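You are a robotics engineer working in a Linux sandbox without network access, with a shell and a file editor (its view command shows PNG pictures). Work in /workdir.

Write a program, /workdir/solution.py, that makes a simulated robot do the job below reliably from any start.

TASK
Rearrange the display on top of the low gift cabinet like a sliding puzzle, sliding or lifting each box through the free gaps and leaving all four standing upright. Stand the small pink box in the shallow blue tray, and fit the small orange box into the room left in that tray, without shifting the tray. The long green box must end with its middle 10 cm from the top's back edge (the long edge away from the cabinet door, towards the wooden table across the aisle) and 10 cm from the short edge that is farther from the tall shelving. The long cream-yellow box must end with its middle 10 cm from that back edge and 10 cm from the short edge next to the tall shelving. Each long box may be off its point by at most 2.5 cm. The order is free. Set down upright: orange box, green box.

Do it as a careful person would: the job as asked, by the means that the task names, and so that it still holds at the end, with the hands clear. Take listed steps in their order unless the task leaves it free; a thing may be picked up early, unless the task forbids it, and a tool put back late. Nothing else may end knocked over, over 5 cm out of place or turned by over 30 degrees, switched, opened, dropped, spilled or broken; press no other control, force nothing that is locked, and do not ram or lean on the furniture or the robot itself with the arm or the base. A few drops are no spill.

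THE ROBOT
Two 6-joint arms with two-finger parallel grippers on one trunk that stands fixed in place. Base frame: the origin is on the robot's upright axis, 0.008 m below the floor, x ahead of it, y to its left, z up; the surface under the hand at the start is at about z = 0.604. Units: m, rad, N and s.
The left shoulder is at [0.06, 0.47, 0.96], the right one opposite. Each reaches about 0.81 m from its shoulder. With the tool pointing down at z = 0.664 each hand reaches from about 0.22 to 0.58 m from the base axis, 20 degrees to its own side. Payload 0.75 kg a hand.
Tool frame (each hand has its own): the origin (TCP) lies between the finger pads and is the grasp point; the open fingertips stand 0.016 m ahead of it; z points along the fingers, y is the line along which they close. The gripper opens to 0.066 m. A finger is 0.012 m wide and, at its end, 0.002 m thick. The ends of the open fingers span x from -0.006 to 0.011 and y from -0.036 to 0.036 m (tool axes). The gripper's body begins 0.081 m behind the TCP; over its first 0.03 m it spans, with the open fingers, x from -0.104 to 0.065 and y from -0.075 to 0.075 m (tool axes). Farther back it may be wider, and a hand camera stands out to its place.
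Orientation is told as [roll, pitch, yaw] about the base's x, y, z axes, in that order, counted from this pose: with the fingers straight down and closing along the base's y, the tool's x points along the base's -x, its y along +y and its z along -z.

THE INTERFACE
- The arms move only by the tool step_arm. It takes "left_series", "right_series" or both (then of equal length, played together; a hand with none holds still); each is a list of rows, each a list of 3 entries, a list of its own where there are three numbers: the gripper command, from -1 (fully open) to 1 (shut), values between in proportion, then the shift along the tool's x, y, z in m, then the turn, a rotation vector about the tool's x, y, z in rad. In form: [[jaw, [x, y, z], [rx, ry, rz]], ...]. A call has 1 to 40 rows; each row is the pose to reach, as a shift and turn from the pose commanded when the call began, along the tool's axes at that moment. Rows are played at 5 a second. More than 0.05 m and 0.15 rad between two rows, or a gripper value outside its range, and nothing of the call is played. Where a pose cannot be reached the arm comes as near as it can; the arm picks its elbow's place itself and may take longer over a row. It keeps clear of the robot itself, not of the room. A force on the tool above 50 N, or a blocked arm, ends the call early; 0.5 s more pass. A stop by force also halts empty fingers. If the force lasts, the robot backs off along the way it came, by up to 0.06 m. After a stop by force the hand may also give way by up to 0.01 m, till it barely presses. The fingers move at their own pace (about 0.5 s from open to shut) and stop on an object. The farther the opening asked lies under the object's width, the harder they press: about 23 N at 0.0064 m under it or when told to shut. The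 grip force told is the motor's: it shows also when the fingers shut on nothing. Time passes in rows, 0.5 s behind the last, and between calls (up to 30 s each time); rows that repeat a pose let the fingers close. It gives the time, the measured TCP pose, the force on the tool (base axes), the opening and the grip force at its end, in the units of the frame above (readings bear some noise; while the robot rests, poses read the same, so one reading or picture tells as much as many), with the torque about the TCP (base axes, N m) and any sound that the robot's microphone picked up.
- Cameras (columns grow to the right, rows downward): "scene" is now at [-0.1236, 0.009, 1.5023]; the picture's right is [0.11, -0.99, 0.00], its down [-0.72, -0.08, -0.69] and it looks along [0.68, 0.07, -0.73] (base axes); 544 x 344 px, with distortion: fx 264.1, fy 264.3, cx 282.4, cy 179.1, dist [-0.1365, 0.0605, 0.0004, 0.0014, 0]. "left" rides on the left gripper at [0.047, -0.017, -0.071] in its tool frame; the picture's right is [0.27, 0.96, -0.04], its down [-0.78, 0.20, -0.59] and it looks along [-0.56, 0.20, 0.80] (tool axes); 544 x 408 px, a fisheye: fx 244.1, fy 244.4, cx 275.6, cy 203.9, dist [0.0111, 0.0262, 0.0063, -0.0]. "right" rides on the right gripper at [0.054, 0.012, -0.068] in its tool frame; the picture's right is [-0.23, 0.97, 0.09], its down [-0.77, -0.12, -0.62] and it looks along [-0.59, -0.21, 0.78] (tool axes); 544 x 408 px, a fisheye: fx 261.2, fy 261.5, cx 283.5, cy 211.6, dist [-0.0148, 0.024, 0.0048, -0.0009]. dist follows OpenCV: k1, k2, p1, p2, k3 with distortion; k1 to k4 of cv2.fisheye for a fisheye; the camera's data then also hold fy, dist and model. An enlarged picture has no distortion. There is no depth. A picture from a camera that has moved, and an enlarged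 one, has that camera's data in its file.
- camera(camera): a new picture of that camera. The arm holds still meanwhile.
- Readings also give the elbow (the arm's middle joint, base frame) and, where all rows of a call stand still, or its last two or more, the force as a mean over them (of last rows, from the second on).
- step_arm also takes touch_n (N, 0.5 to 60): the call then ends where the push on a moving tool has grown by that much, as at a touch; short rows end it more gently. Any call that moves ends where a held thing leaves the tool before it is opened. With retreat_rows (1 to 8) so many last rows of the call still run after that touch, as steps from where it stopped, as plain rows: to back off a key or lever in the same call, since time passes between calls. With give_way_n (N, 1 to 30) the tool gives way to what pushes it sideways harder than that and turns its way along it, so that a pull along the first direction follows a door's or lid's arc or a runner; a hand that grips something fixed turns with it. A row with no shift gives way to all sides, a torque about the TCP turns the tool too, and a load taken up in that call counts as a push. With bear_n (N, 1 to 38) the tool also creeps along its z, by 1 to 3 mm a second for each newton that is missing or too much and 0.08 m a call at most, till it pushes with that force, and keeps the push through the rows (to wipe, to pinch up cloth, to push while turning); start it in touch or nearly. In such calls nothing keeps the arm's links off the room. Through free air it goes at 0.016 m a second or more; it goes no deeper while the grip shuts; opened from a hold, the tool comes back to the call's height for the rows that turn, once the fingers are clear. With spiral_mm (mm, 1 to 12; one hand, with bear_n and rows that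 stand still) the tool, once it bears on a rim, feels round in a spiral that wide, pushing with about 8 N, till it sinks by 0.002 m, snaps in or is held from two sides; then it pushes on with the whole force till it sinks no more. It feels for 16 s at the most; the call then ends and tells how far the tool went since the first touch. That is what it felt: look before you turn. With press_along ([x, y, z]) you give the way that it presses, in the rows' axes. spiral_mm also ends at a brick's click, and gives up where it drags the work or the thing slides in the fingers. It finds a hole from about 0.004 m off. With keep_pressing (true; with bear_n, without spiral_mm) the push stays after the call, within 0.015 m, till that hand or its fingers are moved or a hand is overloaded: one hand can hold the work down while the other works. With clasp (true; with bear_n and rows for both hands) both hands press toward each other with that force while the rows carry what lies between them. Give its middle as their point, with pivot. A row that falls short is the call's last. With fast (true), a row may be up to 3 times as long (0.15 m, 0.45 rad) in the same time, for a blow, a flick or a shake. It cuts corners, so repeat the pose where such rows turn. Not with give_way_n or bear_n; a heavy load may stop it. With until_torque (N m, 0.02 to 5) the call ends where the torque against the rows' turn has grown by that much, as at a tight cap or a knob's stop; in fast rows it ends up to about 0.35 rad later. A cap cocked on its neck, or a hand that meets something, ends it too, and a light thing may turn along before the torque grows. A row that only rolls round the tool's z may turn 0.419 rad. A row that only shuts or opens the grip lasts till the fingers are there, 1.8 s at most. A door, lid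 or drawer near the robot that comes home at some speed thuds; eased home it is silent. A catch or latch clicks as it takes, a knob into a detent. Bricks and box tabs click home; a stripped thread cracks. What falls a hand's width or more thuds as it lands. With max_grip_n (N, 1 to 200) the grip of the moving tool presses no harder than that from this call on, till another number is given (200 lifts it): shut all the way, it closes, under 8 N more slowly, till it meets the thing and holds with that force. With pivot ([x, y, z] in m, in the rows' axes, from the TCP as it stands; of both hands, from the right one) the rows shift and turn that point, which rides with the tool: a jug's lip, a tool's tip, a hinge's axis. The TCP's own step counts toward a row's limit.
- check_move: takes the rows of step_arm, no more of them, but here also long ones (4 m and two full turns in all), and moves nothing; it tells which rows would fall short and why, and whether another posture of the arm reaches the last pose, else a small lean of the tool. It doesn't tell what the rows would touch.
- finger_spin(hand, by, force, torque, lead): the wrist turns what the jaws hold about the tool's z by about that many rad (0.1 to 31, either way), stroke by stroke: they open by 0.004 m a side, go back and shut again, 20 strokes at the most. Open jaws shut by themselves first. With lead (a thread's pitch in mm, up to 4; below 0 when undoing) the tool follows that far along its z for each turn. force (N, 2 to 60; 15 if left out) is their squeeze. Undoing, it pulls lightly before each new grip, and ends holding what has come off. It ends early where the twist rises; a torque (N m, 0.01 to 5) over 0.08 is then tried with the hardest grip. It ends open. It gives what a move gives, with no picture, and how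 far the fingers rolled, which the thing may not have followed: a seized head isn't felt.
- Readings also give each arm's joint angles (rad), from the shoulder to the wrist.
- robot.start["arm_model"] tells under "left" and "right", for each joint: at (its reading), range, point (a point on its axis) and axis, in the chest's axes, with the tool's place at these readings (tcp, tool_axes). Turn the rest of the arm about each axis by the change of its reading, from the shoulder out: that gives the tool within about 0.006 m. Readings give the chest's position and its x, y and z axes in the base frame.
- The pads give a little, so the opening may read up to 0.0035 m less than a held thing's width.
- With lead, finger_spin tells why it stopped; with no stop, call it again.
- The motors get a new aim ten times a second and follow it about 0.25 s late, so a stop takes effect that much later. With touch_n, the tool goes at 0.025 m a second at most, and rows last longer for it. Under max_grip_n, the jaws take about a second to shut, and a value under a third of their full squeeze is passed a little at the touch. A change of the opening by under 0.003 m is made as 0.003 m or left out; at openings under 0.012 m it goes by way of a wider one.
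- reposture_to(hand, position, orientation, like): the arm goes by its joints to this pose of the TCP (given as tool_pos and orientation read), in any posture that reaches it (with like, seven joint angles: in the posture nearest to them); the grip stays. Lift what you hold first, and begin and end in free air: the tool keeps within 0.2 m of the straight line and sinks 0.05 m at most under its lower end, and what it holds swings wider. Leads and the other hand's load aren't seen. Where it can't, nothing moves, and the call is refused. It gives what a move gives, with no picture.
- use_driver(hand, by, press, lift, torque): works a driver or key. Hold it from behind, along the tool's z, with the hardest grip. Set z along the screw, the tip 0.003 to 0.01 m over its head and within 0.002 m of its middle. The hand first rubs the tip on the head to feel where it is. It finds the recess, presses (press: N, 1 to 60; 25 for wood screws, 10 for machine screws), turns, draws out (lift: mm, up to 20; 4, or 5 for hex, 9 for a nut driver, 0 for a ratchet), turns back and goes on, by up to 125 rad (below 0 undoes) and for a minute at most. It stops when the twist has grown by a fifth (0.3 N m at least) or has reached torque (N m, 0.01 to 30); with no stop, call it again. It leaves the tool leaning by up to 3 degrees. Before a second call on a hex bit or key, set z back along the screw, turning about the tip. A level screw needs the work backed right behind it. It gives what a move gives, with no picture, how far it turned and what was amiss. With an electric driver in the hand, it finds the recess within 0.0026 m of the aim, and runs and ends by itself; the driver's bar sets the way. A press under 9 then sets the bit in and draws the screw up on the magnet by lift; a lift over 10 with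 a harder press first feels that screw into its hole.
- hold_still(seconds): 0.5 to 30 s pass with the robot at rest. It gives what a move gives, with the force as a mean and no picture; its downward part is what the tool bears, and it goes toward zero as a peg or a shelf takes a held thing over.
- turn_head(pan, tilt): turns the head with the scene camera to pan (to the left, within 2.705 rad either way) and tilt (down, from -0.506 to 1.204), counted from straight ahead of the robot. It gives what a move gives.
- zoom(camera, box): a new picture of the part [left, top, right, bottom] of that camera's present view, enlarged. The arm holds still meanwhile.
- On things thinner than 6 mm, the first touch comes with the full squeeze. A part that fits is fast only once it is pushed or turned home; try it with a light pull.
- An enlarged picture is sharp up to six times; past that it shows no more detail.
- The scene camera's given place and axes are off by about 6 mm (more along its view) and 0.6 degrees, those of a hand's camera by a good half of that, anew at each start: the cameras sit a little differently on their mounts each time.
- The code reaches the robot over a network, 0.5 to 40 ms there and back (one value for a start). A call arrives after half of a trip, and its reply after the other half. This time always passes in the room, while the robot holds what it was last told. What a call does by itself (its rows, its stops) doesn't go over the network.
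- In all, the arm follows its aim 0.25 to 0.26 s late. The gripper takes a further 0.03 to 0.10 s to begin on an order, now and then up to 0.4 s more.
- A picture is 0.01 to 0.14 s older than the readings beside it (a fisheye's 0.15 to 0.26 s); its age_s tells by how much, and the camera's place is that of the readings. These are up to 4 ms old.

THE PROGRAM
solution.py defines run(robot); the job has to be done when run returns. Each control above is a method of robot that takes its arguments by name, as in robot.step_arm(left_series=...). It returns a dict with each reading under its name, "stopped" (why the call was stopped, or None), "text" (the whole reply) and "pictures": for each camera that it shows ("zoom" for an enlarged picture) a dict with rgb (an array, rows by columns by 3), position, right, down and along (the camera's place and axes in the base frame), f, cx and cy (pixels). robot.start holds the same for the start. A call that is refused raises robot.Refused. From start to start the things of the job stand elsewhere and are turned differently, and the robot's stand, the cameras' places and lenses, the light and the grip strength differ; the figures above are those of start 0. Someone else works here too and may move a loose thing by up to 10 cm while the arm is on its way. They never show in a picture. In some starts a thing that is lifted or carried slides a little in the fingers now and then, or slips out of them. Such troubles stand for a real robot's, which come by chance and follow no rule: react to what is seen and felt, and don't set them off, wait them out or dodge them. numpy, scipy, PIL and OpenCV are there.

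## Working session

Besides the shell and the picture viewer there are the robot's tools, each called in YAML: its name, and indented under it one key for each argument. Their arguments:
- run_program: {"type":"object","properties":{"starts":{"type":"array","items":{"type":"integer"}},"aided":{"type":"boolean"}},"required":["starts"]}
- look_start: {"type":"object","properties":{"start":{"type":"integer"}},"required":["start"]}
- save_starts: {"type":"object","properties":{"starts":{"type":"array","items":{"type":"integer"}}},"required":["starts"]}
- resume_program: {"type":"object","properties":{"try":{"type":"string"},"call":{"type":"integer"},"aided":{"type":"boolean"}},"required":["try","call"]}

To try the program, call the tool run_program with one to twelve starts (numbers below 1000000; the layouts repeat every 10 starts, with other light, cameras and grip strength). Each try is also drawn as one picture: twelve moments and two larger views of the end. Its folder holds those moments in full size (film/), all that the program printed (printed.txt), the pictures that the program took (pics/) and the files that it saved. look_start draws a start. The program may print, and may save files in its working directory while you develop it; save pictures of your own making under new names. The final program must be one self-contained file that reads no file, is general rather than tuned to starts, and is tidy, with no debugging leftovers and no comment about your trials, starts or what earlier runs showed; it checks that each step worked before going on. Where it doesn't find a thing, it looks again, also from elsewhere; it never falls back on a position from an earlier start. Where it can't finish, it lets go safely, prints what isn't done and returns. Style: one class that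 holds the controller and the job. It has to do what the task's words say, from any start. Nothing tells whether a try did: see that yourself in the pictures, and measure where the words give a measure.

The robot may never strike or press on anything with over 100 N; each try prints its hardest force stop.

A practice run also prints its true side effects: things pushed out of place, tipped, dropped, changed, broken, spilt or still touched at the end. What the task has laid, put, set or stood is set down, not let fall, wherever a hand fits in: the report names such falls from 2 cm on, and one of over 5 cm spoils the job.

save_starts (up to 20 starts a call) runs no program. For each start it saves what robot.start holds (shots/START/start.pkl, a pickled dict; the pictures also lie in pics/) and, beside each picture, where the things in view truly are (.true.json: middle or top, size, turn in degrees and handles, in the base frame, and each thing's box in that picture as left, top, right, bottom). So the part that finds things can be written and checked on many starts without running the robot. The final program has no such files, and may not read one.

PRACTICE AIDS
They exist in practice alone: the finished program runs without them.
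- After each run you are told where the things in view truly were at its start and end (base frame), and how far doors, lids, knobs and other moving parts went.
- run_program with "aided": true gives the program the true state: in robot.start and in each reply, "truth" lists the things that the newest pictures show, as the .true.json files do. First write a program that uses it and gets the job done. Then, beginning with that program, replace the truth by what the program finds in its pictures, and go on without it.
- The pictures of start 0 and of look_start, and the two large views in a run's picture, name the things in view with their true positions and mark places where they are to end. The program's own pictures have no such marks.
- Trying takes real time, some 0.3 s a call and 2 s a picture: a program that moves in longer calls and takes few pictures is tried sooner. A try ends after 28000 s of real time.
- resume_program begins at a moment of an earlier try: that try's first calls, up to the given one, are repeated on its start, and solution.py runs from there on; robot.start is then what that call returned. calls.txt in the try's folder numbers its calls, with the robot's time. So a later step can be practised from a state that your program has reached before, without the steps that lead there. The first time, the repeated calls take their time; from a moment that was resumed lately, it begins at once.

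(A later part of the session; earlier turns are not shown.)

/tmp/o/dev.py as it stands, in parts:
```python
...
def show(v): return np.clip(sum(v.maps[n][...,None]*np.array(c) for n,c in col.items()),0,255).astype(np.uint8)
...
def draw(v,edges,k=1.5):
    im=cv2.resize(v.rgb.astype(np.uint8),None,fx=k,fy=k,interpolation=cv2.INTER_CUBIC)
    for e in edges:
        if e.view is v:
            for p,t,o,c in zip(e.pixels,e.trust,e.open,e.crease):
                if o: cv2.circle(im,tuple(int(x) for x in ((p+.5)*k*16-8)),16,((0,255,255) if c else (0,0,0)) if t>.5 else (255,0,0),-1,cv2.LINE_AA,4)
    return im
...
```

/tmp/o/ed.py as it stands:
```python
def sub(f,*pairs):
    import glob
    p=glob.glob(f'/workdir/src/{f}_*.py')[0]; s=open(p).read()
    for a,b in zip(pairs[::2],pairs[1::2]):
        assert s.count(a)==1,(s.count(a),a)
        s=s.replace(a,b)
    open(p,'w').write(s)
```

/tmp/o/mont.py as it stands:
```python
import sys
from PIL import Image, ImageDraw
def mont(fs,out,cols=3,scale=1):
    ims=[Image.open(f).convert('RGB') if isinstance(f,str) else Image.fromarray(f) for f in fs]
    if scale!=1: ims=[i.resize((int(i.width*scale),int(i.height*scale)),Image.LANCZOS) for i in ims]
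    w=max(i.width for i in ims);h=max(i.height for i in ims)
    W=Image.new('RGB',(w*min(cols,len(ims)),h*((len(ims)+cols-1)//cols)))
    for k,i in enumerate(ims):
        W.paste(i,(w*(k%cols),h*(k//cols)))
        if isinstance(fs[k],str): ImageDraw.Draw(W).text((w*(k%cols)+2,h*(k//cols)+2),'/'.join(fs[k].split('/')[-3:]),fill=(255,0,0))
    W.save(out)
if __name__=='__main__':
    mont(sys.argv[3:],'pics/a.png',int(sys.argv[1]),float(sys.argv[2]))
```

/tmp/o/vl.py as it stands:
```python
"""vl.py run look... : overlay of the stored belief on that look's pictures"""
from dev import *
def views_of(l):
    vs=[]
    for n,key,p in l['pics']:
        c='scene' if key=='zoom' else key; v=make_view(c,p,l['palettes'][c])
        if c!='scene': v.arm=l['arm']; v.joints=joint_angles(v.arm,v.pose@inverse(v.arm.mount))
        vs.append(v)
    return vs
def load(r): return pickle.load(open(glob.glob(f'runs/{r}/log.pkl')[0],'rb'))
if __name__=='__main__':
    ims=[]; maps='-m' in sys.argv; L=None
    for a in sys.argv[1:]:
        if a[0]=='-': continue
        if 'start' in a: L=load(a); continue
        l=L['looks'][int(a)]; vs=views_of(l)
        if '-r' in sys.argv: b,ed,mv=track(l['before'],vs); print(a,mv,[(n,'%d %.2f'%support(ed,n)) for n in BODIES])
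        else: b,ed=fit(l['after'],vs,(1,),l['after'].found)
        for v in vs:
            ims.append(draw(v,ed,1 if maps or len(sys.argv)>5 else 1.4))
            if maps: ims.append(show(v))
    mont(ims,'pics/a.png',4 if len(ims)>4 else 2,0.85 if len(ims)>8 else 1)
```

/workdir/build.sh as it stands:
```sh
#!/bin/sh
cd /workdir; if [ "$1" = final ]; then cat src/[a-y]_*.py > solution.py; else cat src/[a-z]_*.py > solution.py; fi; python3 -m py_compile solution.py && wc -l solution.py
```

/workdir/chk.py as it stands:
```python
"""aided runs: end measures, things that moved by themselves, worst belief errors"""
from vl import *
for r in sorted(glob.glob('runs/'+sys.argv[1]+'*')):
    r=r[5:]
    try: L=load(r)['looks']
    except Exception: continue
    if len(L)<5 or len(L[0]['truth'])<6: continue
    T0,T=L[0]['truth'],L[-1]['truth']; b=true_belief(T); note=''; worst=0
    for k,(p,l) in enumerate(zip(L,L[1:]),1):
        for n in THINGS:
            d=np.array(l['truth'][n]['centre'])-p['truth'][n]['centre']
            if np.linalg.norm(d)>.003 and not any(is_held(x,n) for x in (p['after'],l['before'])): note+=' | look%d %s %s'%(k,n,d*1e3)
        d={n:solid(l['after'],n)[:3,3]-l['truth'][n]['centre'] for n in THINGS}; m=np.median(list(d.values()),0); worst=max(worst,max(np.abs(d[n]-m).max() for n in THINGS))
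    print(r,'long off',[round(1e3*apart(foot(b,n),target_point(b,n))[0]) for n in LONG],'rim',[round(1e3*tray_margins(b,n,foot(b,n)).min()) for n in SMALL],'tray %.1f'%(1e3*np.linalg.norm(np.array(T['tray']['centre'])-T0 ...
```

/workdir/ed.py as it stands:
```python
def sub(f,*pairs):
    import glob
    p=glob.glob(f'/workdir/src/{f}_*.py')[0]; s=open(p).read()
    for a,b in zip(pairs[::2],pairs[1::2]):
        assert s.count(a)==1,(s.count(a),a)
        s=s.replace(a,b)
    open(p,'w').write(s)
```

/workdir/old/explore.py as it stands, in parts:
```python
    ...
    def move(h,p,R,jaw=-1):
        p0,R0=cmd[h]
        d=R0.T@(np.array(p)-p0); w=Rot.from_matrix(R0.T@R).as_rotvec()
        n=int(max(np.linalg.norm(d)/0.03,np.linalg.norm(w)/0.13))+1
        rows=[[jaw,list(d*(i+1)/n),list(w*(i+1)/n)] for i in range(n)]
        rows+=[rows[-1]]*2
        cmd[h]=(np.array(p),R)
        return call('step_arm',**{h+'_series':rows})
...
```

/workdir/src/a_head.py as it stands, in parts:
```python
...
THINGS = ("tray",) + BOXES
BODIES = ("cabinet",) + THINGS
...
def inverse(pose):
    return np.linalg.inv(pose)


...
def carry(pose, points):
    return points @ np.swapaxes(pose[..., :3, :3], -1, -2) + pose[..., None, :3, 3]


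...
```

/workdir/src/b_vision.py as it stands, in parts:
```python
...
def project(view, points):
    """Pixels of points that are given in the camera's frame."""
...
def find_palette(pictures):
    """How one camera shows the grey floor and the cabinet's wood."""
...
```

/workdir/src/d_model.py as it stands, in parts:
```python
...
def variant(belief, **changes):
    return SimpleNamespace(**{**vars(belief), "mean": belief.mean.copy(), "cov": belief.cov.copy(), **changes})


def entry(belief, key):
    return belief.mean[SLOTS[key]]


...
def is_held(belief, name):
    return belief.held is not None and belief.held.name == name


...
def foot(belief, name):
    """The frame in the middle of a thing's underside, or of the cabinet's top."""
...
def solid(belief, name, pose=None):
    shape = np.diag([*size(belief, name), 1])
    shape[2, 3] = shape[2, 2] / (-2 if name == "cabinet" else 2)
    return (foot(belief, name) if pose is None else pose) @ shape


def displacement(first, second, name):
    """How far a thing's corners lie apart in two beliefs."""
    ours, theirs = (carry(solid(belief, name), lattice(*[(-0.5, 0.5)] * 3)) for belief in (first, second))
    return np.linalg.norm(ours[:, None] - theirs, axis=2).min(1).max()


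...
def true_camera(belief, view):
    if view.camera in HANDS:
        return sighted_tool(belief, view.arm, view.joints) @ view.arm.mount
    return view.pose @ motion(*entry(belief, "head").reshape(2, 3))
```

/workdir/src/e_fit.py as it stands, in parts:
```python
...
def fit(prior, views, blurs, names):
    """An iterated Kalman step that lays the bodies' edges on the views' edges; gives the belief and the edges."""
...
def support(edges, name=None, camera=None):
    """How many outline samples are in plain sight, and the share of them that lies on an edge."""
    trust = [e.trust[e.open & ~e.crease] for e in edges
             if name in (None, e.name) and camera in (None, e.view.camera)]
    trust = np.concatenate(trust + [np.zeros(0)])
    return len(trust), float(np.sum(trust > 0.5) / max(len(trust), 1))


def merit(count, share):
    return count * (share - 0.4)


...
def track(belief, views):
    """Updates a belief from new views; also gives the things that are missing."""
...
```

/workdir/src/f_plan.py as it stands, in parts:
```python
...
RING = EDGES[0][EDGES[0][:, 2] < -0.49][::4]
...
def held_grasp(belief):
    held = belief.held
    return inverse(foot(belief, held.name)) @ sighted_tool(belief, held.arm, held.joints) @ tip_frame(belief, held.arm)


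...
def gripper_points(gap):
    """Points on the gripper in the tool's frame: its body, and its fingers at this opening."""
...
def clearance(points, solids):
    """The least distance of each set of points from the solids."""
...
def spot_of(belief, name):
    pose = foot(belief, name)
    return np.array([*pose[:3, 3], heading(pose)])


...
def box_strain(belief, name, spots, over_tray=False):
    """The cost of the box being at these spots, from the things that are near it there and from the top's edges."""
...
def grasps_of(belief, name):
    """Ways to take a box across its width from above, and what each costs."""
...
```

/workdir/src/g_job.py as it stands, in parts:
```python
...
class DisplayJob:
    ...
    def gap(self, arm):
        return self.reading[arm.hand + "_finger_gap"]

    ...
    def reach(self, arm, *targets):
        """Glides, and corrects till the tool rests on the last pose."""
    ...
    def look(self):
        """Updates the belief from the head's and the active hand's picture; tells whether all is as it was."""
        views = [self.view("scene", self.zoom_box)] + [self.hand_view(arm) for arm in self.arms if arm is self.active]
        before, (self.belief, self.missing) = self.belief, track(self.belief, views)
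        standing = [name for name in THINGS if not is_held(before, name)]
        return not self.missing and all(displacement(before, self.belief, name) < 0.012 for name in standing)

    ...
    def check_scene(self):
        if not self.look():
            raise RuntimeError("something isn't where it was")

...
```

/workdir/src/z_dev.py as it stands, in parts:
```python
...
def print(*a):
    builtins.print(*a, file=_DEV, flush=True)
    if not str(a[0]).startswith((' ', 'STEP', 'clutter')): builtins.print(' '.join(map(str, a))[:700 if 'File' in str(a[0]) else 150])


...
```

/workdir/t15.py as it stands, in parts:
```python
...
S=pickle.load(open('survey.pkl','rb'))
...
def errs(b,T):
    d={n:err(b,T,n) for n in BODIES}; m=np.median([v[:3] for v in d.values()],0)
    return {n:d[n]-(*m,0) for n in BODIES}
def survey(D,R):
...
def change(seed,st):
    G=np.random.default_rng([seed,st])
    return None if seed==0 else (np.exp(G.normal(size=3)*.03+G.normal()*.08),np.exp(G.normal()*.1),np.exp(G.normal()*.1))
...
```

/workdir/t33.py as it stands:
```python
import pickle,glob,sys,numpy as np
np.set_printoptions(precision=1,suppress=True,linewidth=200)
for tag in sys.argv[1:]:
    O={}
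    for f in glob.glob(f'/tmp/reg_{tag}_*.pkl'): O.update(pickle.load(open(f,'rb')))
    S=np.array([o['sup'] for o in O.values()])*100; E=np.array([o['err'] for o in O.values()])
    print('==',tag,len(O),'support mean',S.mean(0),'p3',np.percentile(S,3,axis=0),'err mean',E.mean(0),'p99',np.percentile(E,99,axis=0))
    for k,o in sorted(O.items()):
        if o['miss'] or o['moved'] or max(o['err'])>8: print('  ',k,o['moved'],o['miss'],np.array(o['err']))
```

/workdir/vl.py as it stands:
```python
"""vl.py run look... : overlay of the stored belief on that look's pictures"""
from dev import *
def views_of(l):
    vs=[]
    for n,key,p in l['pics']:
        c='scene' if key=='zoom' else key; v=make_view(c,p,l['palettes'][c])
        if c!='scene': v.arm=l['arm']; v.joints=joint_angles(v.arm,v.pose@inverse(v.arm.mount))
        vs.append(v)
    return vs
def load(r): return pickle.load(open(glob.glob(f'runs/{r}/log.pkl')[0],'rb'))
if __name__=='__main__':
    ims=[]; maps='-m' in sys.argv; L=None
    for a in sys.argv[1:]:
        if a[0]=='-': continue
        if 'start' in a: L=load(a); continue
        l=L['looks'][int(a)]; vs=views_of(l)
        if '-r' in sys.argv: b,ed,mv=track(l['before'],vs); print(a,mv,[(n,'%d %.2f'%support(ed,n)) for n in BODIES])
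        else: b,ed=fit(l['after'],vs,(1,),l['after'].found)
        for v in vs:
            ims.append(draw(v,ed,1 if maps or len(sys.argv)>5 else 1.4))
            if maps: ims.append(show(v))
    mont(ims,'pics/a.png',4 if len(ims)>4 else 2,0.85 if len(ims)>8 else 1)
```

View /workdir/pics/a.png

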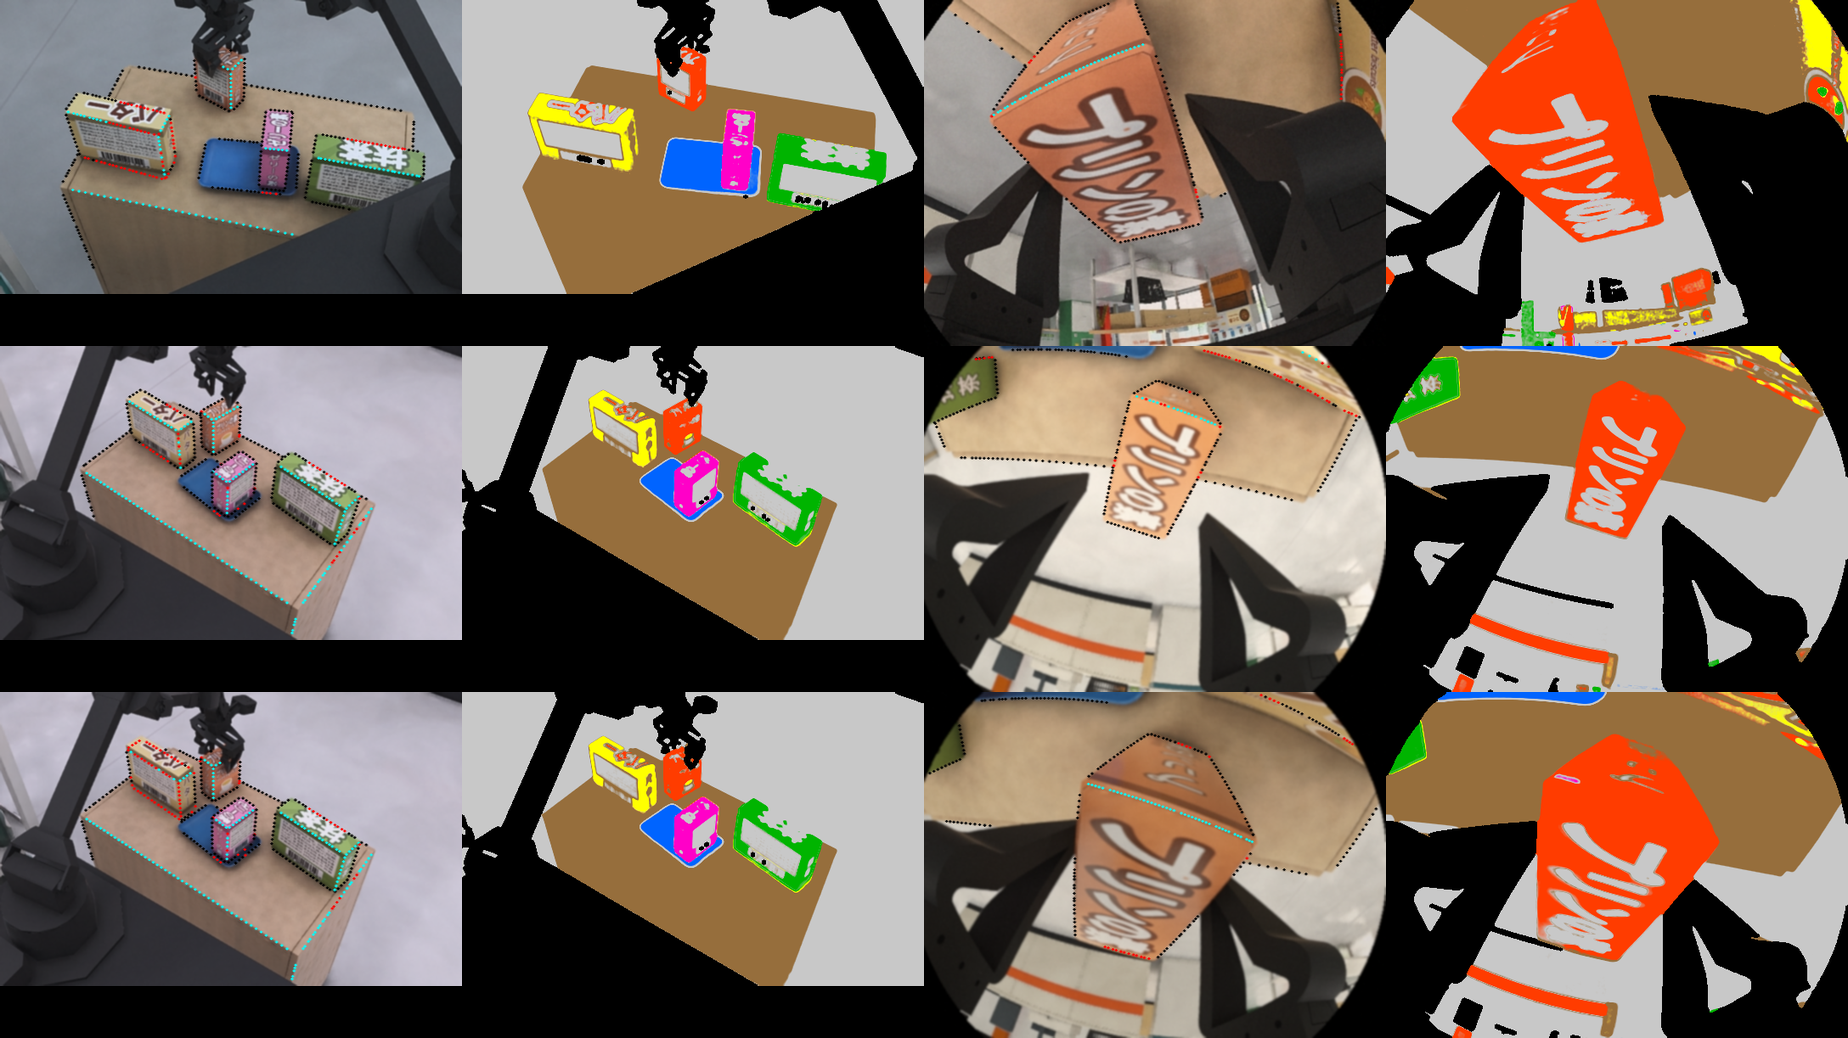

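```bash
cd /workdir && head -qn1 t1[0-9].py t2[0-3].py | cut -c1-150; grep -l "track(" t*.py; cat $(grep -l "track(" t1[5-9].py t2[0-3].py | tail -2)
```

```text
from vl import *
from vl import *
"""chroma of each body per run and camera, from the stored beliefs"""
from vl import *
from vl import *
"""survey under colour changes: t15.py seed0 seed1"""
from t15 import *
from dev import *
from t15 import *
from t2 import *
from vl import *
"""held-box tracking: re-track each held look, also with an injected slide"""
"""after a drop: track on through the following looks"""
import re,glob,numpy as np
t10.py
t11.py
t15.py
t21.py
t22.py
t32.py
t9.py
"""held-box tracking: re-track each held look, also with an injected slide"""
from vl import *
import copy
R=np.random.default_rng(0); N=bad=0
for r in sys.argv[1:]:
    L=load(r)
    for k,l in enumerate(L['looks']):
        h=l['before'].held
        if not h or not L['looks'][k-1]['before'].held or L['looks'][k-2]['before'].held: continue
        vs=views_of(l); T=l['truth']
        for slide,turn in ((0,0),(R.uniform(.004,.014),R.uniform(-.27,.27))):
            b=copy.deepcopy(l['before']); b.dropped=first_belief().dropped; entry(b,h.name)[2]-=slide; entry(b,h.name)[5]+=turn
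            b,ms=track(b,vs); d={n:solid(b,n)[:3,3]-T[n]['centre'] for n in THINGS}; e=1e3*(d[h.name]-np.median([d[n] for n in THINGS if n!=h.name],0)); N+=1
            if np.abs(e).max()>4.5 or abs(e[2])>2.5 or ms or abs(np.degrees(tilt(foot(b,h.name)))-T[h.name]['tilt'])>2.5: bad+=1; print(r,k,h.name,'%d %.2f'%(slide*1e3,turn),e,ms,'%.2f'%support(fit(b,vs,(1,),BODIES)[1],h.name)[1],flush=True)
print(bad,N)
"""after a drop: track on through the following looks"""
from vl import *
import copy
for r in sys.argv[1:]:
    L=load(r)['looks']; b=None
    for k,l in enumerate(L):
        if k and L[k-1]['after'].held and not l['before'].held:
            n=L[k-1]['after'].held.name; T=l['truth']; tb=true_belief(T)
            if T[n]['tilt']>2 or not in_place(tb,n):
                b=copy.deepcopy(l['before']); b.dropped=n; loosen(b,n,DROPPED_SPREAD); left=3; print('\n',r,k,n,'true tilt',T[n]['tilt'],end=': ')
        if b is None: continue
        if l['before'].held or not left: b=None; continue
        left-=1; T=l['truth']; b,ms=track(b,views_of(l)); d={m:solid(b,m)[:3,3]-T[m]['centre'] for m in THINGS}
        print('%.0f'%np.degrees(tilt(foot(b,n))),np.round(1e3*(d[n]-np.median([d[m] for m in THINGS if m!=n],0))).astype(int),ms or '',end='| ',flush=True)
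```

```bash
cd /workdir && cat > t34.py <<'E'
"""t34.py part parts: a standing thing is believed 2-10 cm from where it is"""
import os; os.environ['OMP_NUM_THREADS']=os.environ['OPENBLAS_NUM_THREADS']='1'
from vl import *
import zlib,collections
cv2.setNumThreads(1)
part,parts=int(sys.argv[1]),int(sys.argv[2]); C=collections.Counter()
R=[r for r in sorted(glob.glob('runs/027*')+glob.glob('runs/03[679]*')) if os.path.exists(r+'/log.pkl')]
for r in R[part::parts]:
    D=pickle.load(open(r+'/log.pkl','rb')); L=D['looks']; G=np.random.default_rng(zlib.crc32(r.encode()))
    for k in G.choice(np.arange(2,min(len(L),25)),5,False):
        l=L[k]; l['palettes']={cam:find_palette([D['start']['pictures'][cam]]+([p for n,kk,p in D['pics'] if kk in('scene','zoom')] if cam=='scene' else [p for x in L[:k+1] for n,kk,p in x['pics'] if kk==cam])[:2]) for cam in('scene','left','right')}
        b0=variant(l['before']); b0.dropped=frozenset(); n=G.choice([n for n in THINGS if not is_held(b0,n)]); home=entry(b0,n).copy()
        for _ in range(50):
            d,a=G.uniform(.02,.1),G.uniform(0,6.28); entry(b0,n)[:]=home+(d*np.cos(a),d*np.sin(a),0,G.normal()*.2,0,0)
            if box_strain(b0,n,spot_of(b0,n)[None])[0]<3: break
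        else: continue
        b,miss=track(b0,views_of(l)); e={m:displacement(b,l['after'],m) for m in THINGS}
        res='missing' if miss else 'ok' if max(e.values())<.008 else 'wrong' if displacement(b,b0,n)>.012 else 'unnoticed'; C[res]+=1
        if res!='ok': print(r[5:],k,n,'%.0f'%(d*1e3),res,miss,'%.0f'%(1e3*e[n]),flush=True)
print(C)
E
time (python3 t34.py 0 2 > /tmp/m0.txt & python3 t34.py 1 2 > /tmp/m1.txt; wait); cat /tmp/m0.txt /tmp/m1.txt | tee /tmp/move_AB.txt
```

```text
Counter({'ok': 84})
027_start67 15 cream 57 wrong [] 10
037_start162 16 orange 26 wrong [] 23
Counter({'ok': 82, 'wrong': 2})
real	7m1.062s
user	8m44.486s
sys	0m42.290s
```

```bash
cd /workdir && python3 - <<'E'
from ed import sub
sub('e','''    by_outline = merit(*new_backing) - merit(*backing)
''','''    by_outline = merit(*new_backing) - merit(*support(fit(belief, views, (2,), [name])[1]))
''')
E
time (python3 t34.py 0 2 > /tmp/m0.txt & python3 t34.py 1 2 > /tmp/m1.txt; wait); cat /tmp/m0.txt /tmp/m1.txt | tee /tmp/move_ABC.txt
```

```text
Counter({'ok': 84})
027_start67 15 cream 57 wrong [] 10
037_start162 16 orange 26 wrong [] 23
Counter({'ok': 82, 'wrong': 2})
real	5m54.757s
user	8m23.277s
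sys	0m37.670s
```

```bash
cd /workdir && (python3 t32.py ABC 0 2 & python3 t32.py ABC 1 2; wait) 2>&1 | tail -5; python3 t33.py ABC 2>&1 | tail -40
```

```text
Still running in the background as job /tmp/bash_jobs.1000/7144323eb43d (pid 13177).
```

```bash
cd /workdir; J=/tmp/bash_jobs.1000/7144323eb43d; for i in $(seq 110); do [ -f $J/rc ] && break; sleep 5; done; cat $J/rc $J/stdout $J/stderr
```

```text
0
== ABC 486 support mean [97.4 88.7 87.5 83.9 83.2 75.8] p3 [91.4 50.9 64.6 59.2 55.9 49.4] err mean [0.9 0.7 1.  1.3 1.4] p99 [2.4 2.1 3.2 3.4 3.8]
   ('022_start37', 21) [] [] [ 0.8  1.6 21.5  1.8  2. ]
   ('022_start37', 26) [] [] [ 0.1  2.  20.2  1.4  2.3]
   ('022_start37', 31) [] [] [ 0.9  0.9 22.1  1.1  3. ]
   ('022_start37', 36) [] [] [ 1.2  0.7 23.4  1.   3.4]
   ('023_start41', 6) ['cream'] [] [0.6 1.1 0.9 0.  2.7]
   ('024_start49', 21) ['pink'] [] [0.6 2.1 0.  1.  0.6]
   ('025_start53', 1) ['tray', 'pink', 'orange', 'green', 'cream'] [] [1.5 1.  1.4 3.5 1.9]
   ('025_start57', 36) ['pink'] [] [0.2 1.2 2.7 1.9 0.5]
   ('026_start53', 1) ['tray', 'pink', 'orange', 'green', 'cream'] [] [1.6 0.7 1.4 3.2 2.3]
   ('027_start64', 1) ['pink', 'cream'] [] [0.6 0.7 1.5 1.7 2.5]
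   ('027_start64', 11) ['cream'] [] [ 1.4  0.7  0.5  0.8 14.9]
   ('036_start2411', 1) ['tray', 'green'] [] [0.4 1.  0.4 0.7 0.5]
```

```bash
cd /workdir && python3 - <<'E'
from ed import sub
sub('g','''        """Updates the belief from the head's and the active hand's picture; tells whether all is as it was."""
''','''        """Updates the belief from the head's and the active hand's picture; gives the things that moved or are gone."""
''','''        return not self.missing and all(displacement(before, self.belief, name) < 0.012 for name in standing)
''','''        return [name for name in standing if name in self.missing or displacement(before, self.belief, name) > 0.012]
''','''    def check_scene(self):
        if not self.look():
''','''    def check_scene(self, move):
        """Looks, and gives up the step if a thing is missing or if one that matters to it has moved."""
        moved = self.look()
        hand = carry(foot(self.belief, move.name) @ move.grasp, np.vstack(gripper_points(self.gap(move.arm))))
        box = carry(solid(self.belief, move.name), RING)
        room = clearance(np.vstack([hand, box]), [solid(self.belief, name) for name in moved])
        if self.missing or move.name in moved or move.anchor in moved or room < 0.02:
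''','''            self.reach(arm, *map(over, heights))
            self.check_scene()
''','''            self.reach(arm, *map(over, heights))
            self.check_scene(move)
''','''        self.check_scene()
        self.set_down''','''        self.check_scene(move)
        self.set_down''','if not self.look() or self.trips < 3','if self.look() or self.trips < 3')
sub('z',"'' if out else 'MOVED","'' if not out else 'MOVED")
E
grep -n "self.look()\|check_scene" src/g_job.py; ./build.sh; awk 'length>120' src/[a-y]_*.py | wc -l
```

```text
197:        self.look()
203:            self.look()
209:    def check_scene(self, move):
211:        moved = self.look()
227:            self.check_scene(move)
242:        self.check_scene(move)
300:            if self.look() or self.trips < 3 or not self.arrived(move):
307:        self.look()
324:        self.look()
343:            self.look()
1443 solution.py
0
```

```bash
cd /workdir && cat t15.py | cut -c1-220; cat > t35.py <<'E'
from vl import *
L=load('039_start131617')['looks']
for k,name,anchor in((4,'green','cabinet'),(18,'orange','tray'),(22,'orange','tray'),(25,'pink','tray'),(73,'pink','tray')):
    l=L[k]; b=l['after']; j=object.__new__(DisplayJob); j.belief,j.missing,j.reading=b,[],l['reading']
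    g=held_grasp(b) if b.held else min(zip(*grasps_of(b,name)),key=lambda x:x[1])[0]; out=[]
    for n in([],*[[n] for n in THINGS if not is_held(b,n)]):
        j.look=lambda:n
        try: j.check_scene(SimpleNamespace(name=name,anchor=anchor,grasp=g,arm=l['arm']))
        except RuntimeError: out+=n or ['NONE']
    print(k,name,bool(b.held),'gives up for',out)
E
python3 t35.py
```

```text
"""survey under colour changes: t15.py seed0 seed1"""
from vl import *
S=pickle.load(open('survey.pkl','rb'))
def alter(p,R):
    if R is None: return p
    g,gam,sat=R; x=np.asarray(p['rgb'],np.float32)/255; m=x.mean(2,keepdims=True); x=np.clip(m+sat*(x-m),0,1)
    return {**p,'rgb':np.clip(255*(x*g)**gam,0,255).astype(np.uint8)}
def errs(b,T):
    d={n:err(b,T,n) for n in BODIES}; m=np.median([v[:3] for v in d.values()],0)
    return {n:d[n]-(*m,0) for n in BODIES}
def survey(D,R):
    wide,z1,z2=[alter(p,R) for k,p in D['pics'][:3]]; s=alter(D['start'],R)
    b=search(first_belief(),[make_view('scene',wide,find_palette([s,wide]))],'cabinet',lattice(np.arange(0.25, 0.85, 0.025), np.arange(-0.8, 0.8, 0.025)))[0]
    pal=find_palette([s,wide,z1])
    for z in (D['zoom'],)*2:
        vs=[make_view('scene',alter(z,R),pal)]
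        for n in BODIES: b=search(b,vs,n,places_on_top(b))[0]
    ed=fit(b,vs,(7,4,2,1),BODIES)[1]; sup=support(ed,'cabinet')[1],support(ed)[1]
    b,ms=track(b,vs)
    return b,ms,vs,sup
def change(seed,st):
    G=np.random.default_rng([seed,st])
    return None if seed==0 else (np.exp(G.normal(size=3)*.03+G.normal()*.08),np.exp(G.normal()*.1),np.exp(G.normal()*.1))
if __name__=='__main__':
  bad=N=0
  for seed in range(int(sys.argv[1]),int(sys.argv[2])):
    for st,D in sorted(S.items()):
        b,ms,vs,sup=survey(D,change(seed,st)); E={n:e[[0,1,3]] for n,e in errs(b,D['truth']).items() if np.abs(e[:2]).max()>8+6*(n=='cabinet') or abs(e[3])>6}
        N+=1
        if E or ms or sup[0]<.75 or sup[1]<.65: bad+=1; print(seed,st,ms,E,'%.2f %.2f'%sup,flush=True)
  print(bad,N)
4 green False gives up for ['green']
18 orange False gives up for ['tray', 'pink', 'orange']
22 orange True gives up for ['tray']
25 pink False gives up for ['tray', 'pink']
73 pink True gives up for ['tray']
```

```bash
cd /workdir && rm -rf /tmp/oldw && mkdir /tmp/oldw && cp dev.py vl.py t15.py mont.py /tmp/oldw && ln -s /workdir/old/src038 /tmp/oldw/src && ln -s /workdir/survey.pkl /tmp/oldw/ && export OMP_NUM_THREADS=1 OPENBLAS_NUM_THREADS=1 && ( (cd /tmp/oldw; timeout 560 python3 t15.py 0 3 > /tmp/s_old.txt 2>&1) & timeout 560 python3 t15.py 0 3 > /tmp/s_new.txt 2>&1; wait); tail -n 20 /tmp/s_old.txt /tmp/s_new.txt
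```

```text
==> /tmp/s_old.txt <==
0 36 [] {'cream': array([-13.5,  11.6, -21.2])} 1.00 0.75
1 36 [] {'cream': array([-12.5,  11.2, -20.8])} 0.99 0.74
2 12 [] {'orange': array([-38. ,   1.4,  -7.9])} 0.96 0.85

==> /tmp/s_new.txt <==
0 22 [] {'orange': array([-10.1,   6.1, -19.2])} 0.98 0.88
0 36 ['cream'] {'cream': array([-45.9,  11.6, -12.9])} 0.91 0.75
1 29 [] {'orange': array([ -0.1,  10.4, -11.1])} 1.00 0.86
1 36 ['cream'] {'cream': array([-44.8,  12. , -12.7])} 0.92 0.73
2 12 [] {'orange': array([-19.6,   5.3,  26.4])} 0.96 0.86
```

run_program:
  starts: [131617,9188,64,66,37,200017,200127,200237,200344,200456,200563,200671]
  aided: true

```text
start 131617: the program ran to its end; ended at 256 s after 144 calls; force stops 0; side effects: none; picture: runs/040_start131617/film.png
truly, at the start (base frame, m): jelly mix box middle [0.376, 0.211, 0.654], turned -102.0 degrees; coin dish middle [0.57, 0.153, 0.607], turned -79.0 degrees; pudding mix box middle [0.373, 0.108, 0.654], turned -74.0 degrees; butter biscuits box middle [0.472, -0.048, 0.659], turned -86.0 degrees; gift cabinet top top [0.472, 0.12, 0.6], turned -87.0 degrees; matcha wafers box middle [0.446, 0.35, 0.659], turned -87.0 degrees
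truly, at the end (base frame, m): jelly mix box middle [0.576, 0.121, 0.657], turned -169.0 degrees; coin dish middle [0.57, 0.153, 0.607], turned -79.0 degrees; pudding mix box middle [0.562, 0.195, 0.657], turned 11.0 degrees; butter biscuits box middle [0.537, -0.076, 0.659], turned -117.0 degrees; gift cabinet top top [0.472, 0.12, 0.6], turned -87.0 degrees; matcha wafers box middle [0.519, 0.314, 0.659], turned -132.0 degrees
truly, parts that move: gift cabinet door turns from 0 (shut) to 105 (open) degrees: 0 at the start, 0 to 0 on the way, 0 at the end
END real 895 looks 33

start 9188: the program ran to its end; ended at 351 s after 146 calls; force stops 0; side effects: none; picture: runs/040_start9188/film.png
truly, at the start (base frame, m): jelly mix box middle [0.327, -0.035, 0.638], turned -82.0 degrees; coin dish middle [0.498, -0.095, 0.593], turned 173.0 degrees; pudding mix box middle [0.333, -0.127, 0.638], turned -94.0 degrees; butter biscuits box middle [0.41, -0.288, 0.643], turned -95.0 degrees; gift cabinet top top [0.464, -0.088, 0.586], turned -89.0 degrees; matcha wafers box middle [0.44, 0.122, 0.643], turned -88.0 degrees; bath salts pouch middle [0.717, -0.615, 0.823], turned -88.0 degrees; tissues box middle [0.729, -0.662, 1.021], turned -88.0 degrees
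truly, at the end (base frame, m): jelly mix box middle [0.529, -0.1, 0.642], turned -97.0 degrees; coin dish middle [0.498, -0.095, 0.593], turned 173.0 degrees; pudding mix box middle [0.457, -0.092, 0.642], turned -97.0 degrees; butter biscuits box middle [0.518, -0.269, 0.643], turned -89.0 degrees; gift cabinet top top [0.464, -0.088, 0.586], turned -89.0 degrees; matcha wafers box middle [0.509, 0.095, 0.643], turned -89.0 degrees
truly, parts that move: gift cabinet door turns from 0 (shut) to 105 (open) degrees: 0 at the start, 0 to 0 on the way, 0 at the end
END real 1200 looks 34

start 64: the program ran to its end; ended at 269 s after 140 calls; force stops 0; side effects: none; picture: runs/040_start64/film.png
truly, at the start (base frame, m): jelly mix box middle [0.614, 0.416, 0.695], turned 118.0 degrees; coin dish middle [0.497, 0.449, 0.645], turned 78.0 degrees; pudding mix box middle [0.638, 0.537, 0.695], turned -16.0 degrees; butter biscuits box middle [0.543, 0.649, 0.7], turned 82.0 degrees; gift cabinet top top [0.514, 0.454, 0.638], turned 86.0 degrees; matcha wafers box middle [0.545, 0.242, 0.7], turned 78.0 degrees
truly, at the end (base frame, m): jelly mix box middle [0.488, 0.406, 0.699], turned 168.0 degrees; coin dish middle [0.497, 0.449, 0.645], turned 77.0 degrees; pudding mix box middle [0.506, 0.494, 0.699], turned -12.0 degrees; butter biscuits box middle [0.467, 0.668, 0.7], turned 86.0 degrees; matcha wafers box middle [0.435, 0.251, 0.7], turned 86.0 degrees
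truly, parts that move: gift cabinet door turns from 0 (shut) to 105 (open) degrees: 0 at the start, 0 to 0 on the way, 0 at the end
END real 945 looks 31

start 66: the program ran to its end; ended at 283 s after 144 calls; force stops 0; side effects: none; picture: runs/040_start66/film.png
truly, at the start (base frame, m): jelly mix box middle [0.538, -0.484, 0.713], turned -29.0 degrees; coin dish middle [0.43, -0.337, 0.661], turned -123.0 degrees; pudding mix box middle [0.632, -0.369, 0.713], turned 29.0 degrees; butter biscuits box middle [0.645, -0.245, 0.718], turned 54.0 degrees; gift cabinet top top [0.478, -0.356, 0.654], turned 51.0 degrees; matcha wafers box middle [0.418, -0.567, 0.718], turned 68.0 degrees
truly, at the end (base frame, m): jelly mix box middle [0.404, -0.377, 0.717], turned -33.0 degrees; coin dish middle [0.43, -0.337, 0.661], turned -123.0 degrees; pudding mix box middle [0.456, -0.295, 0.717], turned -33.0 degrees; butter biscuits box middle [0.561, -0.142, 0.718], turned 51.0 degrees; gift cabinet top top [0.478, -0.356, 0.654], turned 51.0 degrees; matcha wafers box middle [0.285, -0.483, 0.718], turned 51.0 degrees
truly, parts that move: gift cabinet door turns from 0 (shut) to 105 (open) degrees: 0 at the start, 0 to 0 on the way, 0 at the end
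END real 1008 looks 33

start 37: the program ran to its end; ended at 254 s after 141 calls; force stops 0; side effects: none; picture: runs/040_start37/film.png
truly, at the start (base frame, m): jelly mix box middle [0.376, 0.211, 0.654], turned -102.0 degrees; coin dish middle [0.57, 0.153, 0.607], turned -79.0 degrees; pudding mix box middle [0.373, 0.108, 0.654], turned -74.0 degrees; butter biscuits box middle [0.472, -0.048, 0.659], turned -86.0 degrees; gift cabinet top top [0.472, 0.12, 0.6], turned -87.0 degrees; matcha wafers box middle [0.446, 0.35, 0.659], turned -87.0 degrees
truly, at the end (base frame, m): jelly mix box middle [0.577, 0.123, 0.658], turned -169.0 degrees; coin dish middle [0.57, 0.153, 0.607], turned -79.0 degrees; pudding mix box middle [0.564, 0.193, 0.658], turned 11.0 degrees; butter biscuits box middle [0.536, -0.069, 0.659], turned -117.0 degrees; gift cabinet top top [0.472, 0.12, 0.6], turned -87.0 degrees; matcha wafers box middle [0.517, 0.313, 0.659], turned -132.0 degrees
truly, parts that move: gift cabinet door turns from 0 (shut) to 105 (open) degrees: 0 at the start, 0 to 0 on the way, 0 at the end
END real 911 looks 33

start 200017: the program ran to its end; ended at 263 s after 140 calls; force stops 0; side effects: none; picture: runs/040_start200017/film.png
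truly, at the start (base frame, m): jelly mix box middle [0.376, 0.211, 0.654], turned -102.0 degrees; coin dish middle [0.57, 0.153, 0.607], turned -79.0 degrees; pudding mix box middle [0.373, 0.108, 0.654], turned -74.0 degrees; butter biscuits box middle [0.472, -0.048, 0.659], turned -86.0 degrees; gift cabinet top top [0.472, 0.12, 0.6], turned -87.0 degrees; matcha wafers box middle [0.446, 0.35, 0.659], turned -87.0 degrees
truly, at the end (base frame, m): jelly mix box middle [0.579, 0.113, 0.658], turned -169.0 degrees; coin dish middle [0.57, 0.153, 0.607], turned -79.0 degrees; pudding mix box middle [0.563, 0.193, 0.658], turned 11.0 degrees; butter biscuits box middle [0.536, -0.069, 0.659], turned -117.0 degrees; gift cabinet top top [0.472, 0.12, 0.6], turned -87.0 degrees; matcha wafers box middle [0.519, 0.314, 0.659], turned -132.0 degrees
truly, parts that move: gift cabinet door turns from 0 (shut) to 105 (open) degrees: 0 at the start, 0 to 0 on the way, 0 at the end
END real 925 looks 33

start 200127: the program ran to its end; ended at 258 s after 144 calls; force stops 0; side effects: none; picture: runs/040_start200127/film.png
truly, at the start (base frame, m): jelly mix box middle [0.375, 0.211, 0.654], turned -102.0 degrees; coin dish middle [0.57, 0.153, 0.607], turned -79.0 degrees; pudding mix box middle [0.373, 0.108, 0.654], turned -74.0 degrees; butter biscuits box middle [0.472, -0.047, 0.659], turned -86.0 degrees; gift cabinet top top [0.471, 0.12, 0.6], turned -87.0 degrees; matcha wafers box middle [0.446, 0.35, 0.659], turned -87.0 degrees
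truly, at the end (base frame, m): jelly mix box middle [0.576, 0.122, 0.658], turned -169.0 degrees; coin dish middle [0.57, 0.153, 0.607], turned -79.0 degrees; pudding mix box middle [0.562, 0.195, 0.658], turned 11.0 degrees; butter biscuits box middle [0.536, -0.074, 0.659], turned -117.0 degrees; gift cabinet top top [0.471, 0.12, 0.6], turned -87.0 degrees; matcha wafers box middle [0.516, 0.313, 0.659], turned -132.0 degrees
truly, parts that move: gift cabinet door turns from 0 (shut) to 105 (open) degrees: 0 at the start, 0 to 0 on the way, 0 at the end
END real 884 looks 33

start 200237: the program ran to its end; ended at 270 s after 139 calls; force stops 0; side effects: none; picture: runs/040_start200237/film.png
truly, at the start (base frame, m): jelly mix box middle [0.375, 0.211, 0.654], turned -102.0 degrees; coin dish middle [0.57, 0.153, 0.607], turned -79.0 degrees; pudding mix box middle [0.373, 0.108, 0.654], turned -74.0 degrees; butter biscuits box middle [0.472, -0.047, 0.659], turned -86.0 degrees; gift cabinet top top [0.471, 0.12, 0.6], turned -87.0 degrees; matcha wafers box middle [0.446, 0.35, 0.659], turned -87.0 degrees
truly, at the end (base frame, m): jelly mix box middle [0.577, 0.123, 0.658], turned -169.0 degrees; coin dish middle [0.57, 0.153, 0.607], turned -79.0 degrees; pudding mix box middle [0.564, 0.194, 0.658], turned 11.0 degrees; butter biscuits box middle [0.536, -0.076, 0.659], turned -117.0 degrees; gift cabinet top top [0.471, 0.12, 0.6], turned -87.0 degrees; matcha wafers box middle [0.517, 0.313, 0.659], turned -132.0 degrees
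truly, parts that move: gift cabinet door turns from 0 (shut) to 105 (open) degrees: 0 at the start, 0 to 0 on the way, 0 at the end
END real 988 looks 33

start 200344: the program ran to its end; ended at 265 s after 135 calls; force stops 0; side effects: none; picture: runs/040_start200344/film.png
truly, at the start (base frame, m): jelly mix box middle [0.613, 0.416, 0.695], turned 118.0 degrees; coin dish middle [0.497, 0.45, 0.645], turned 78.0 degrees; pudding mix box middle [0.638, 0.537, 0.695], turned -16.0 degrees; butter biscuits box middle [0.543, 0.649, 0.7], turned 82.0 degrees; gift cabinet top top [0.514, 0.454, 0.638], turned 86.0 degrees; matcha wafers box middle [0.544, 0.242, 0.7], turned 78.0 degrees
truly, at the end (base frame, m): jelly mix box middle [0.488, 0.405, 0.699], turned 168.0 degrees; coin dish middle [0.497, 0.45, 0.645], turned 78.0 degrees; pudding mix box middle [0.506, 0.495, 0.699], turned -13.0 degrees; butter biscuits box middle [0.464, 0.668, 0.7], turned 86.0 degrees; matcha wafers box middle [0.435, 0.25, 0.7], turned 86.0 degrees
truly, parts that move: gift cabinet door turns from 0 (shut) to 105 (open) degrees: 0 at the start, 0 to 0 on the way, 0 at the end
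END real 952 looks 31

start 200456: the program ran to its end; ended at 247 s after 140 calls; force stops 0; side effects: none; picture: runs/040_start200456/film.png
truly, at the start (base frame, m): jelly mix box middle [0.538, -0.484, 0.713], turned -29.0 degrees; coin dish middle [0.43, -0.337, 0.661], turned -123.0 degrees; pudding mix box middle [0.632, -0.369, 0.713], turned 29.0 degrees; butter biscuits box middle [0.645, -0.245, 0.718], turned 54.0 degrees; gift cabinet top top [0.478, -0.356, 0.654], turned 51.0 degrees; matcha wafers box middle [0.418, -0.567, 0.718], turned 68.0 degrees
truly, at the end (base frame, m): jelly mix box middle [0.404, -0.377, 0.717], turned -32.0 degrees; coin dish middle [0.43, -0.337, 0.661], turned -123.0 degrees; pudding mix box middle [0.456, -0.297, 0.717], turned -33.0 degrees; butter biscuits box middle [0.563, -0.142, 0.718], turned 50.0 degrees; gift cabinet top top [0.478, -0.356, 0.654], turned 51.0 degrees; matcha wafers box middle [0.286, -0.483, 0.718], turned 51.0 degrees
truly, parts that move: gift cabinet door turns from 0 (shut) to 105 (open) degrees: 0 at the start, 0 to 0 on the way, 0 at the end
END real 796 looks 33

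start 200563: the program ran to its end; ended at 257 s after 139 calls; force stops 0; side effects: none; picture: runs/040_start200563/film.png
truly, at the start (base frame, m): jelly mix box middle [0.393, -0.013, 0.629], turned -89.0 degrees; coin dish middle [0.511, -0.06, 0.584], turned 165.0 degrees; pudding mix box middle [0.346, -0.124, 0.629], turned 56.0 degrees; butter biscuits box middle [0.44, -0.254, 0.634], turned -91.0 degrees; gift cabinet top top [0.472, -0.033, 0.578], turned -90.0 degrees; matcha wafers box middle [0.409, 0.185, 0.634], turned -84.0 degrees; bath salts pouch middle [0.72, -0.556, 0.811], turned -105.0 degrees
truly, at the end (base frame, m): jelly mix box middle [0.467, -0.049, 0.633], turned -105.0 degrees; coin dish middle [0.511, -0.06, 0.584], turned 165.0 degrees; pudding mix box middle [0.541, -0.067, 0.633], turned 75.0 degrees; butter biscuits box middle [0.522, -0.217, 0.634], turned -90.0 degrees; gift cabinet top top [0.472, -0.033, 0.578], turned -90.0 degrees; matcha wafers box middle [0.521, 0.148, 0.634], turned -90.0 degrees
truly, parts that move: gift cabinet door turns from 0 (shut) to 105 (open) degrees: 0 at the start, 0 to 0 on the way, 0 at the end
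END real 902 looks 32

start 200671: the program ran to its end; ended at 275 s after 143 calls; force stops 0; side effects: none; picture: runs/040_start200671/film.png
truly, at the start (base frame, m): jelly mix box middle [0.328, 0.144, 0.629], turned -21.0 degrees; coin dish middle [0.51, 0.101, 0.584], turned 94.0 degrees; pudding mix box middle [0.326, 0.048, 0.629], turned -11.0 degrees; butter biscuits box middle [0.378, -0.093, 0.634], turned -84.0 degrees; gift cabinet top top [0.432, 0.094, 0.578], turned -92.0 degrees; matcha wafers box middle [0.381, 0.279, 0.634], turned -103.0 degrees
truly, at the end (base frame, m): jelly mix box middle [0.509, 0.143, 0.633], turned 4.0 degrees; coin dish middle [0.511, 0.101, 0.584], turned 94.0 degrees; pudding mix box middle [0.512, 0.072, 0.633], turned 4.0 degrees; butter biscuits box middle [0.478, -0.087, 0.634], turned -91.0 degrees; gift cabinet top top [0.432, 0.094, 0.578], turned -92.0 degrees; matcha wafers box middle [0.488, 0.273, 0.634], turned -92.0 degrees
truly, parts that move: gift cabinet door turns from 0 (shut) to 105 (open) degrees: 0 at the start, 0 to 0 on the way, 0 at the end
END real 1016 looks 35
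```

```bash
cd /workdir && python3 chk.py 040 && grep -c MOVED runs/040*/dev.txt | grep -v ":0"; cat > v25.py <<'E'
from t15 import *
ims=[]
for seed,st in((0,22),(0,36),(1,29),(2,12)):
    b,ms,vs,sup=survey(S[st],change(seed,st)); ed=fit(b,vs,(1,),BODIES)[1]; n='cream' if st==36 else 'orange'; v=vs[0]
    print(seed,st,ms,errs(b,S[st]['truth'])[n])
    c=project(v,carry(inverse(true_camera(b,v))@solid(b,n),np.zeros((1,3))))[0].astype(int); x,y=np.maximum(c-75,0)
    ims+=[cv2.resize(draw(v,ed,3)[3*y:3*y+450,3*x:3*x+450],(450,450)),cv2.resize(show(v)[y:y+150,x:x+150],(450,450),interpolation=cv2.INTER_NEAREST)]
mont(ims,'pics/a.png',4,1)
E
python3 v25.py
```

```text
040_start131617 long off [2, 7] rim [12, 12] tray 0.0 tilt 0 err 3 
040_start200017 long off [2, 2] rim [11, 11] tray 0.0 tilt 0 err 4 
040_start200127 long off [2, 5] rim [12, 12] tray 0.0 tilt 0 err 2 
040_start200237 long off [2, 7] rim [11, 10] tray 0.0 tilt 0 err 2 
040_start200344 long off [1, 1] rim [12, 12] tray 0.0 tilt 0 err 3 
040_start200456 long off [1, 2] rim [13, 13] tray 0.0 tilt 0 err 2 
040_start200563 long off [1, 4] rim [11, 11] tray 0.0 tilt 0 err 4 
040_start200671 long off [0, 3] rim [11, 11] tray 1.0 tilt 0 err 2 
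040_start37 long off [2, 2] rim [11, 10] tray 0.0 tilt 0 err 2 
040_start64 long off [2, 4] rim [12, 11] tray 0.0 tilt 0 err 3 
040_start66 long off [1, 1] rim [13, 12] tray 0.0 tilt 0 err 2 
040_start9188 long off [4, 2] rim [11, 10] tray 0.0 tilt 0 err 3 
runs/040_start200456/dev.txt:1
runs/040_start64/dev.txt:1
runs/040_start9188/dev.txt:1
0 22 [] [-10.1   6.1   0.  -19.2]
0 36 ['cream'] [-45.9  11.6   0.  -12.9]
1 29 [] [ -0.1  10.4   0.2 -11.1]
2 12 [] [-19.6   5.3   0.   26.4]
```

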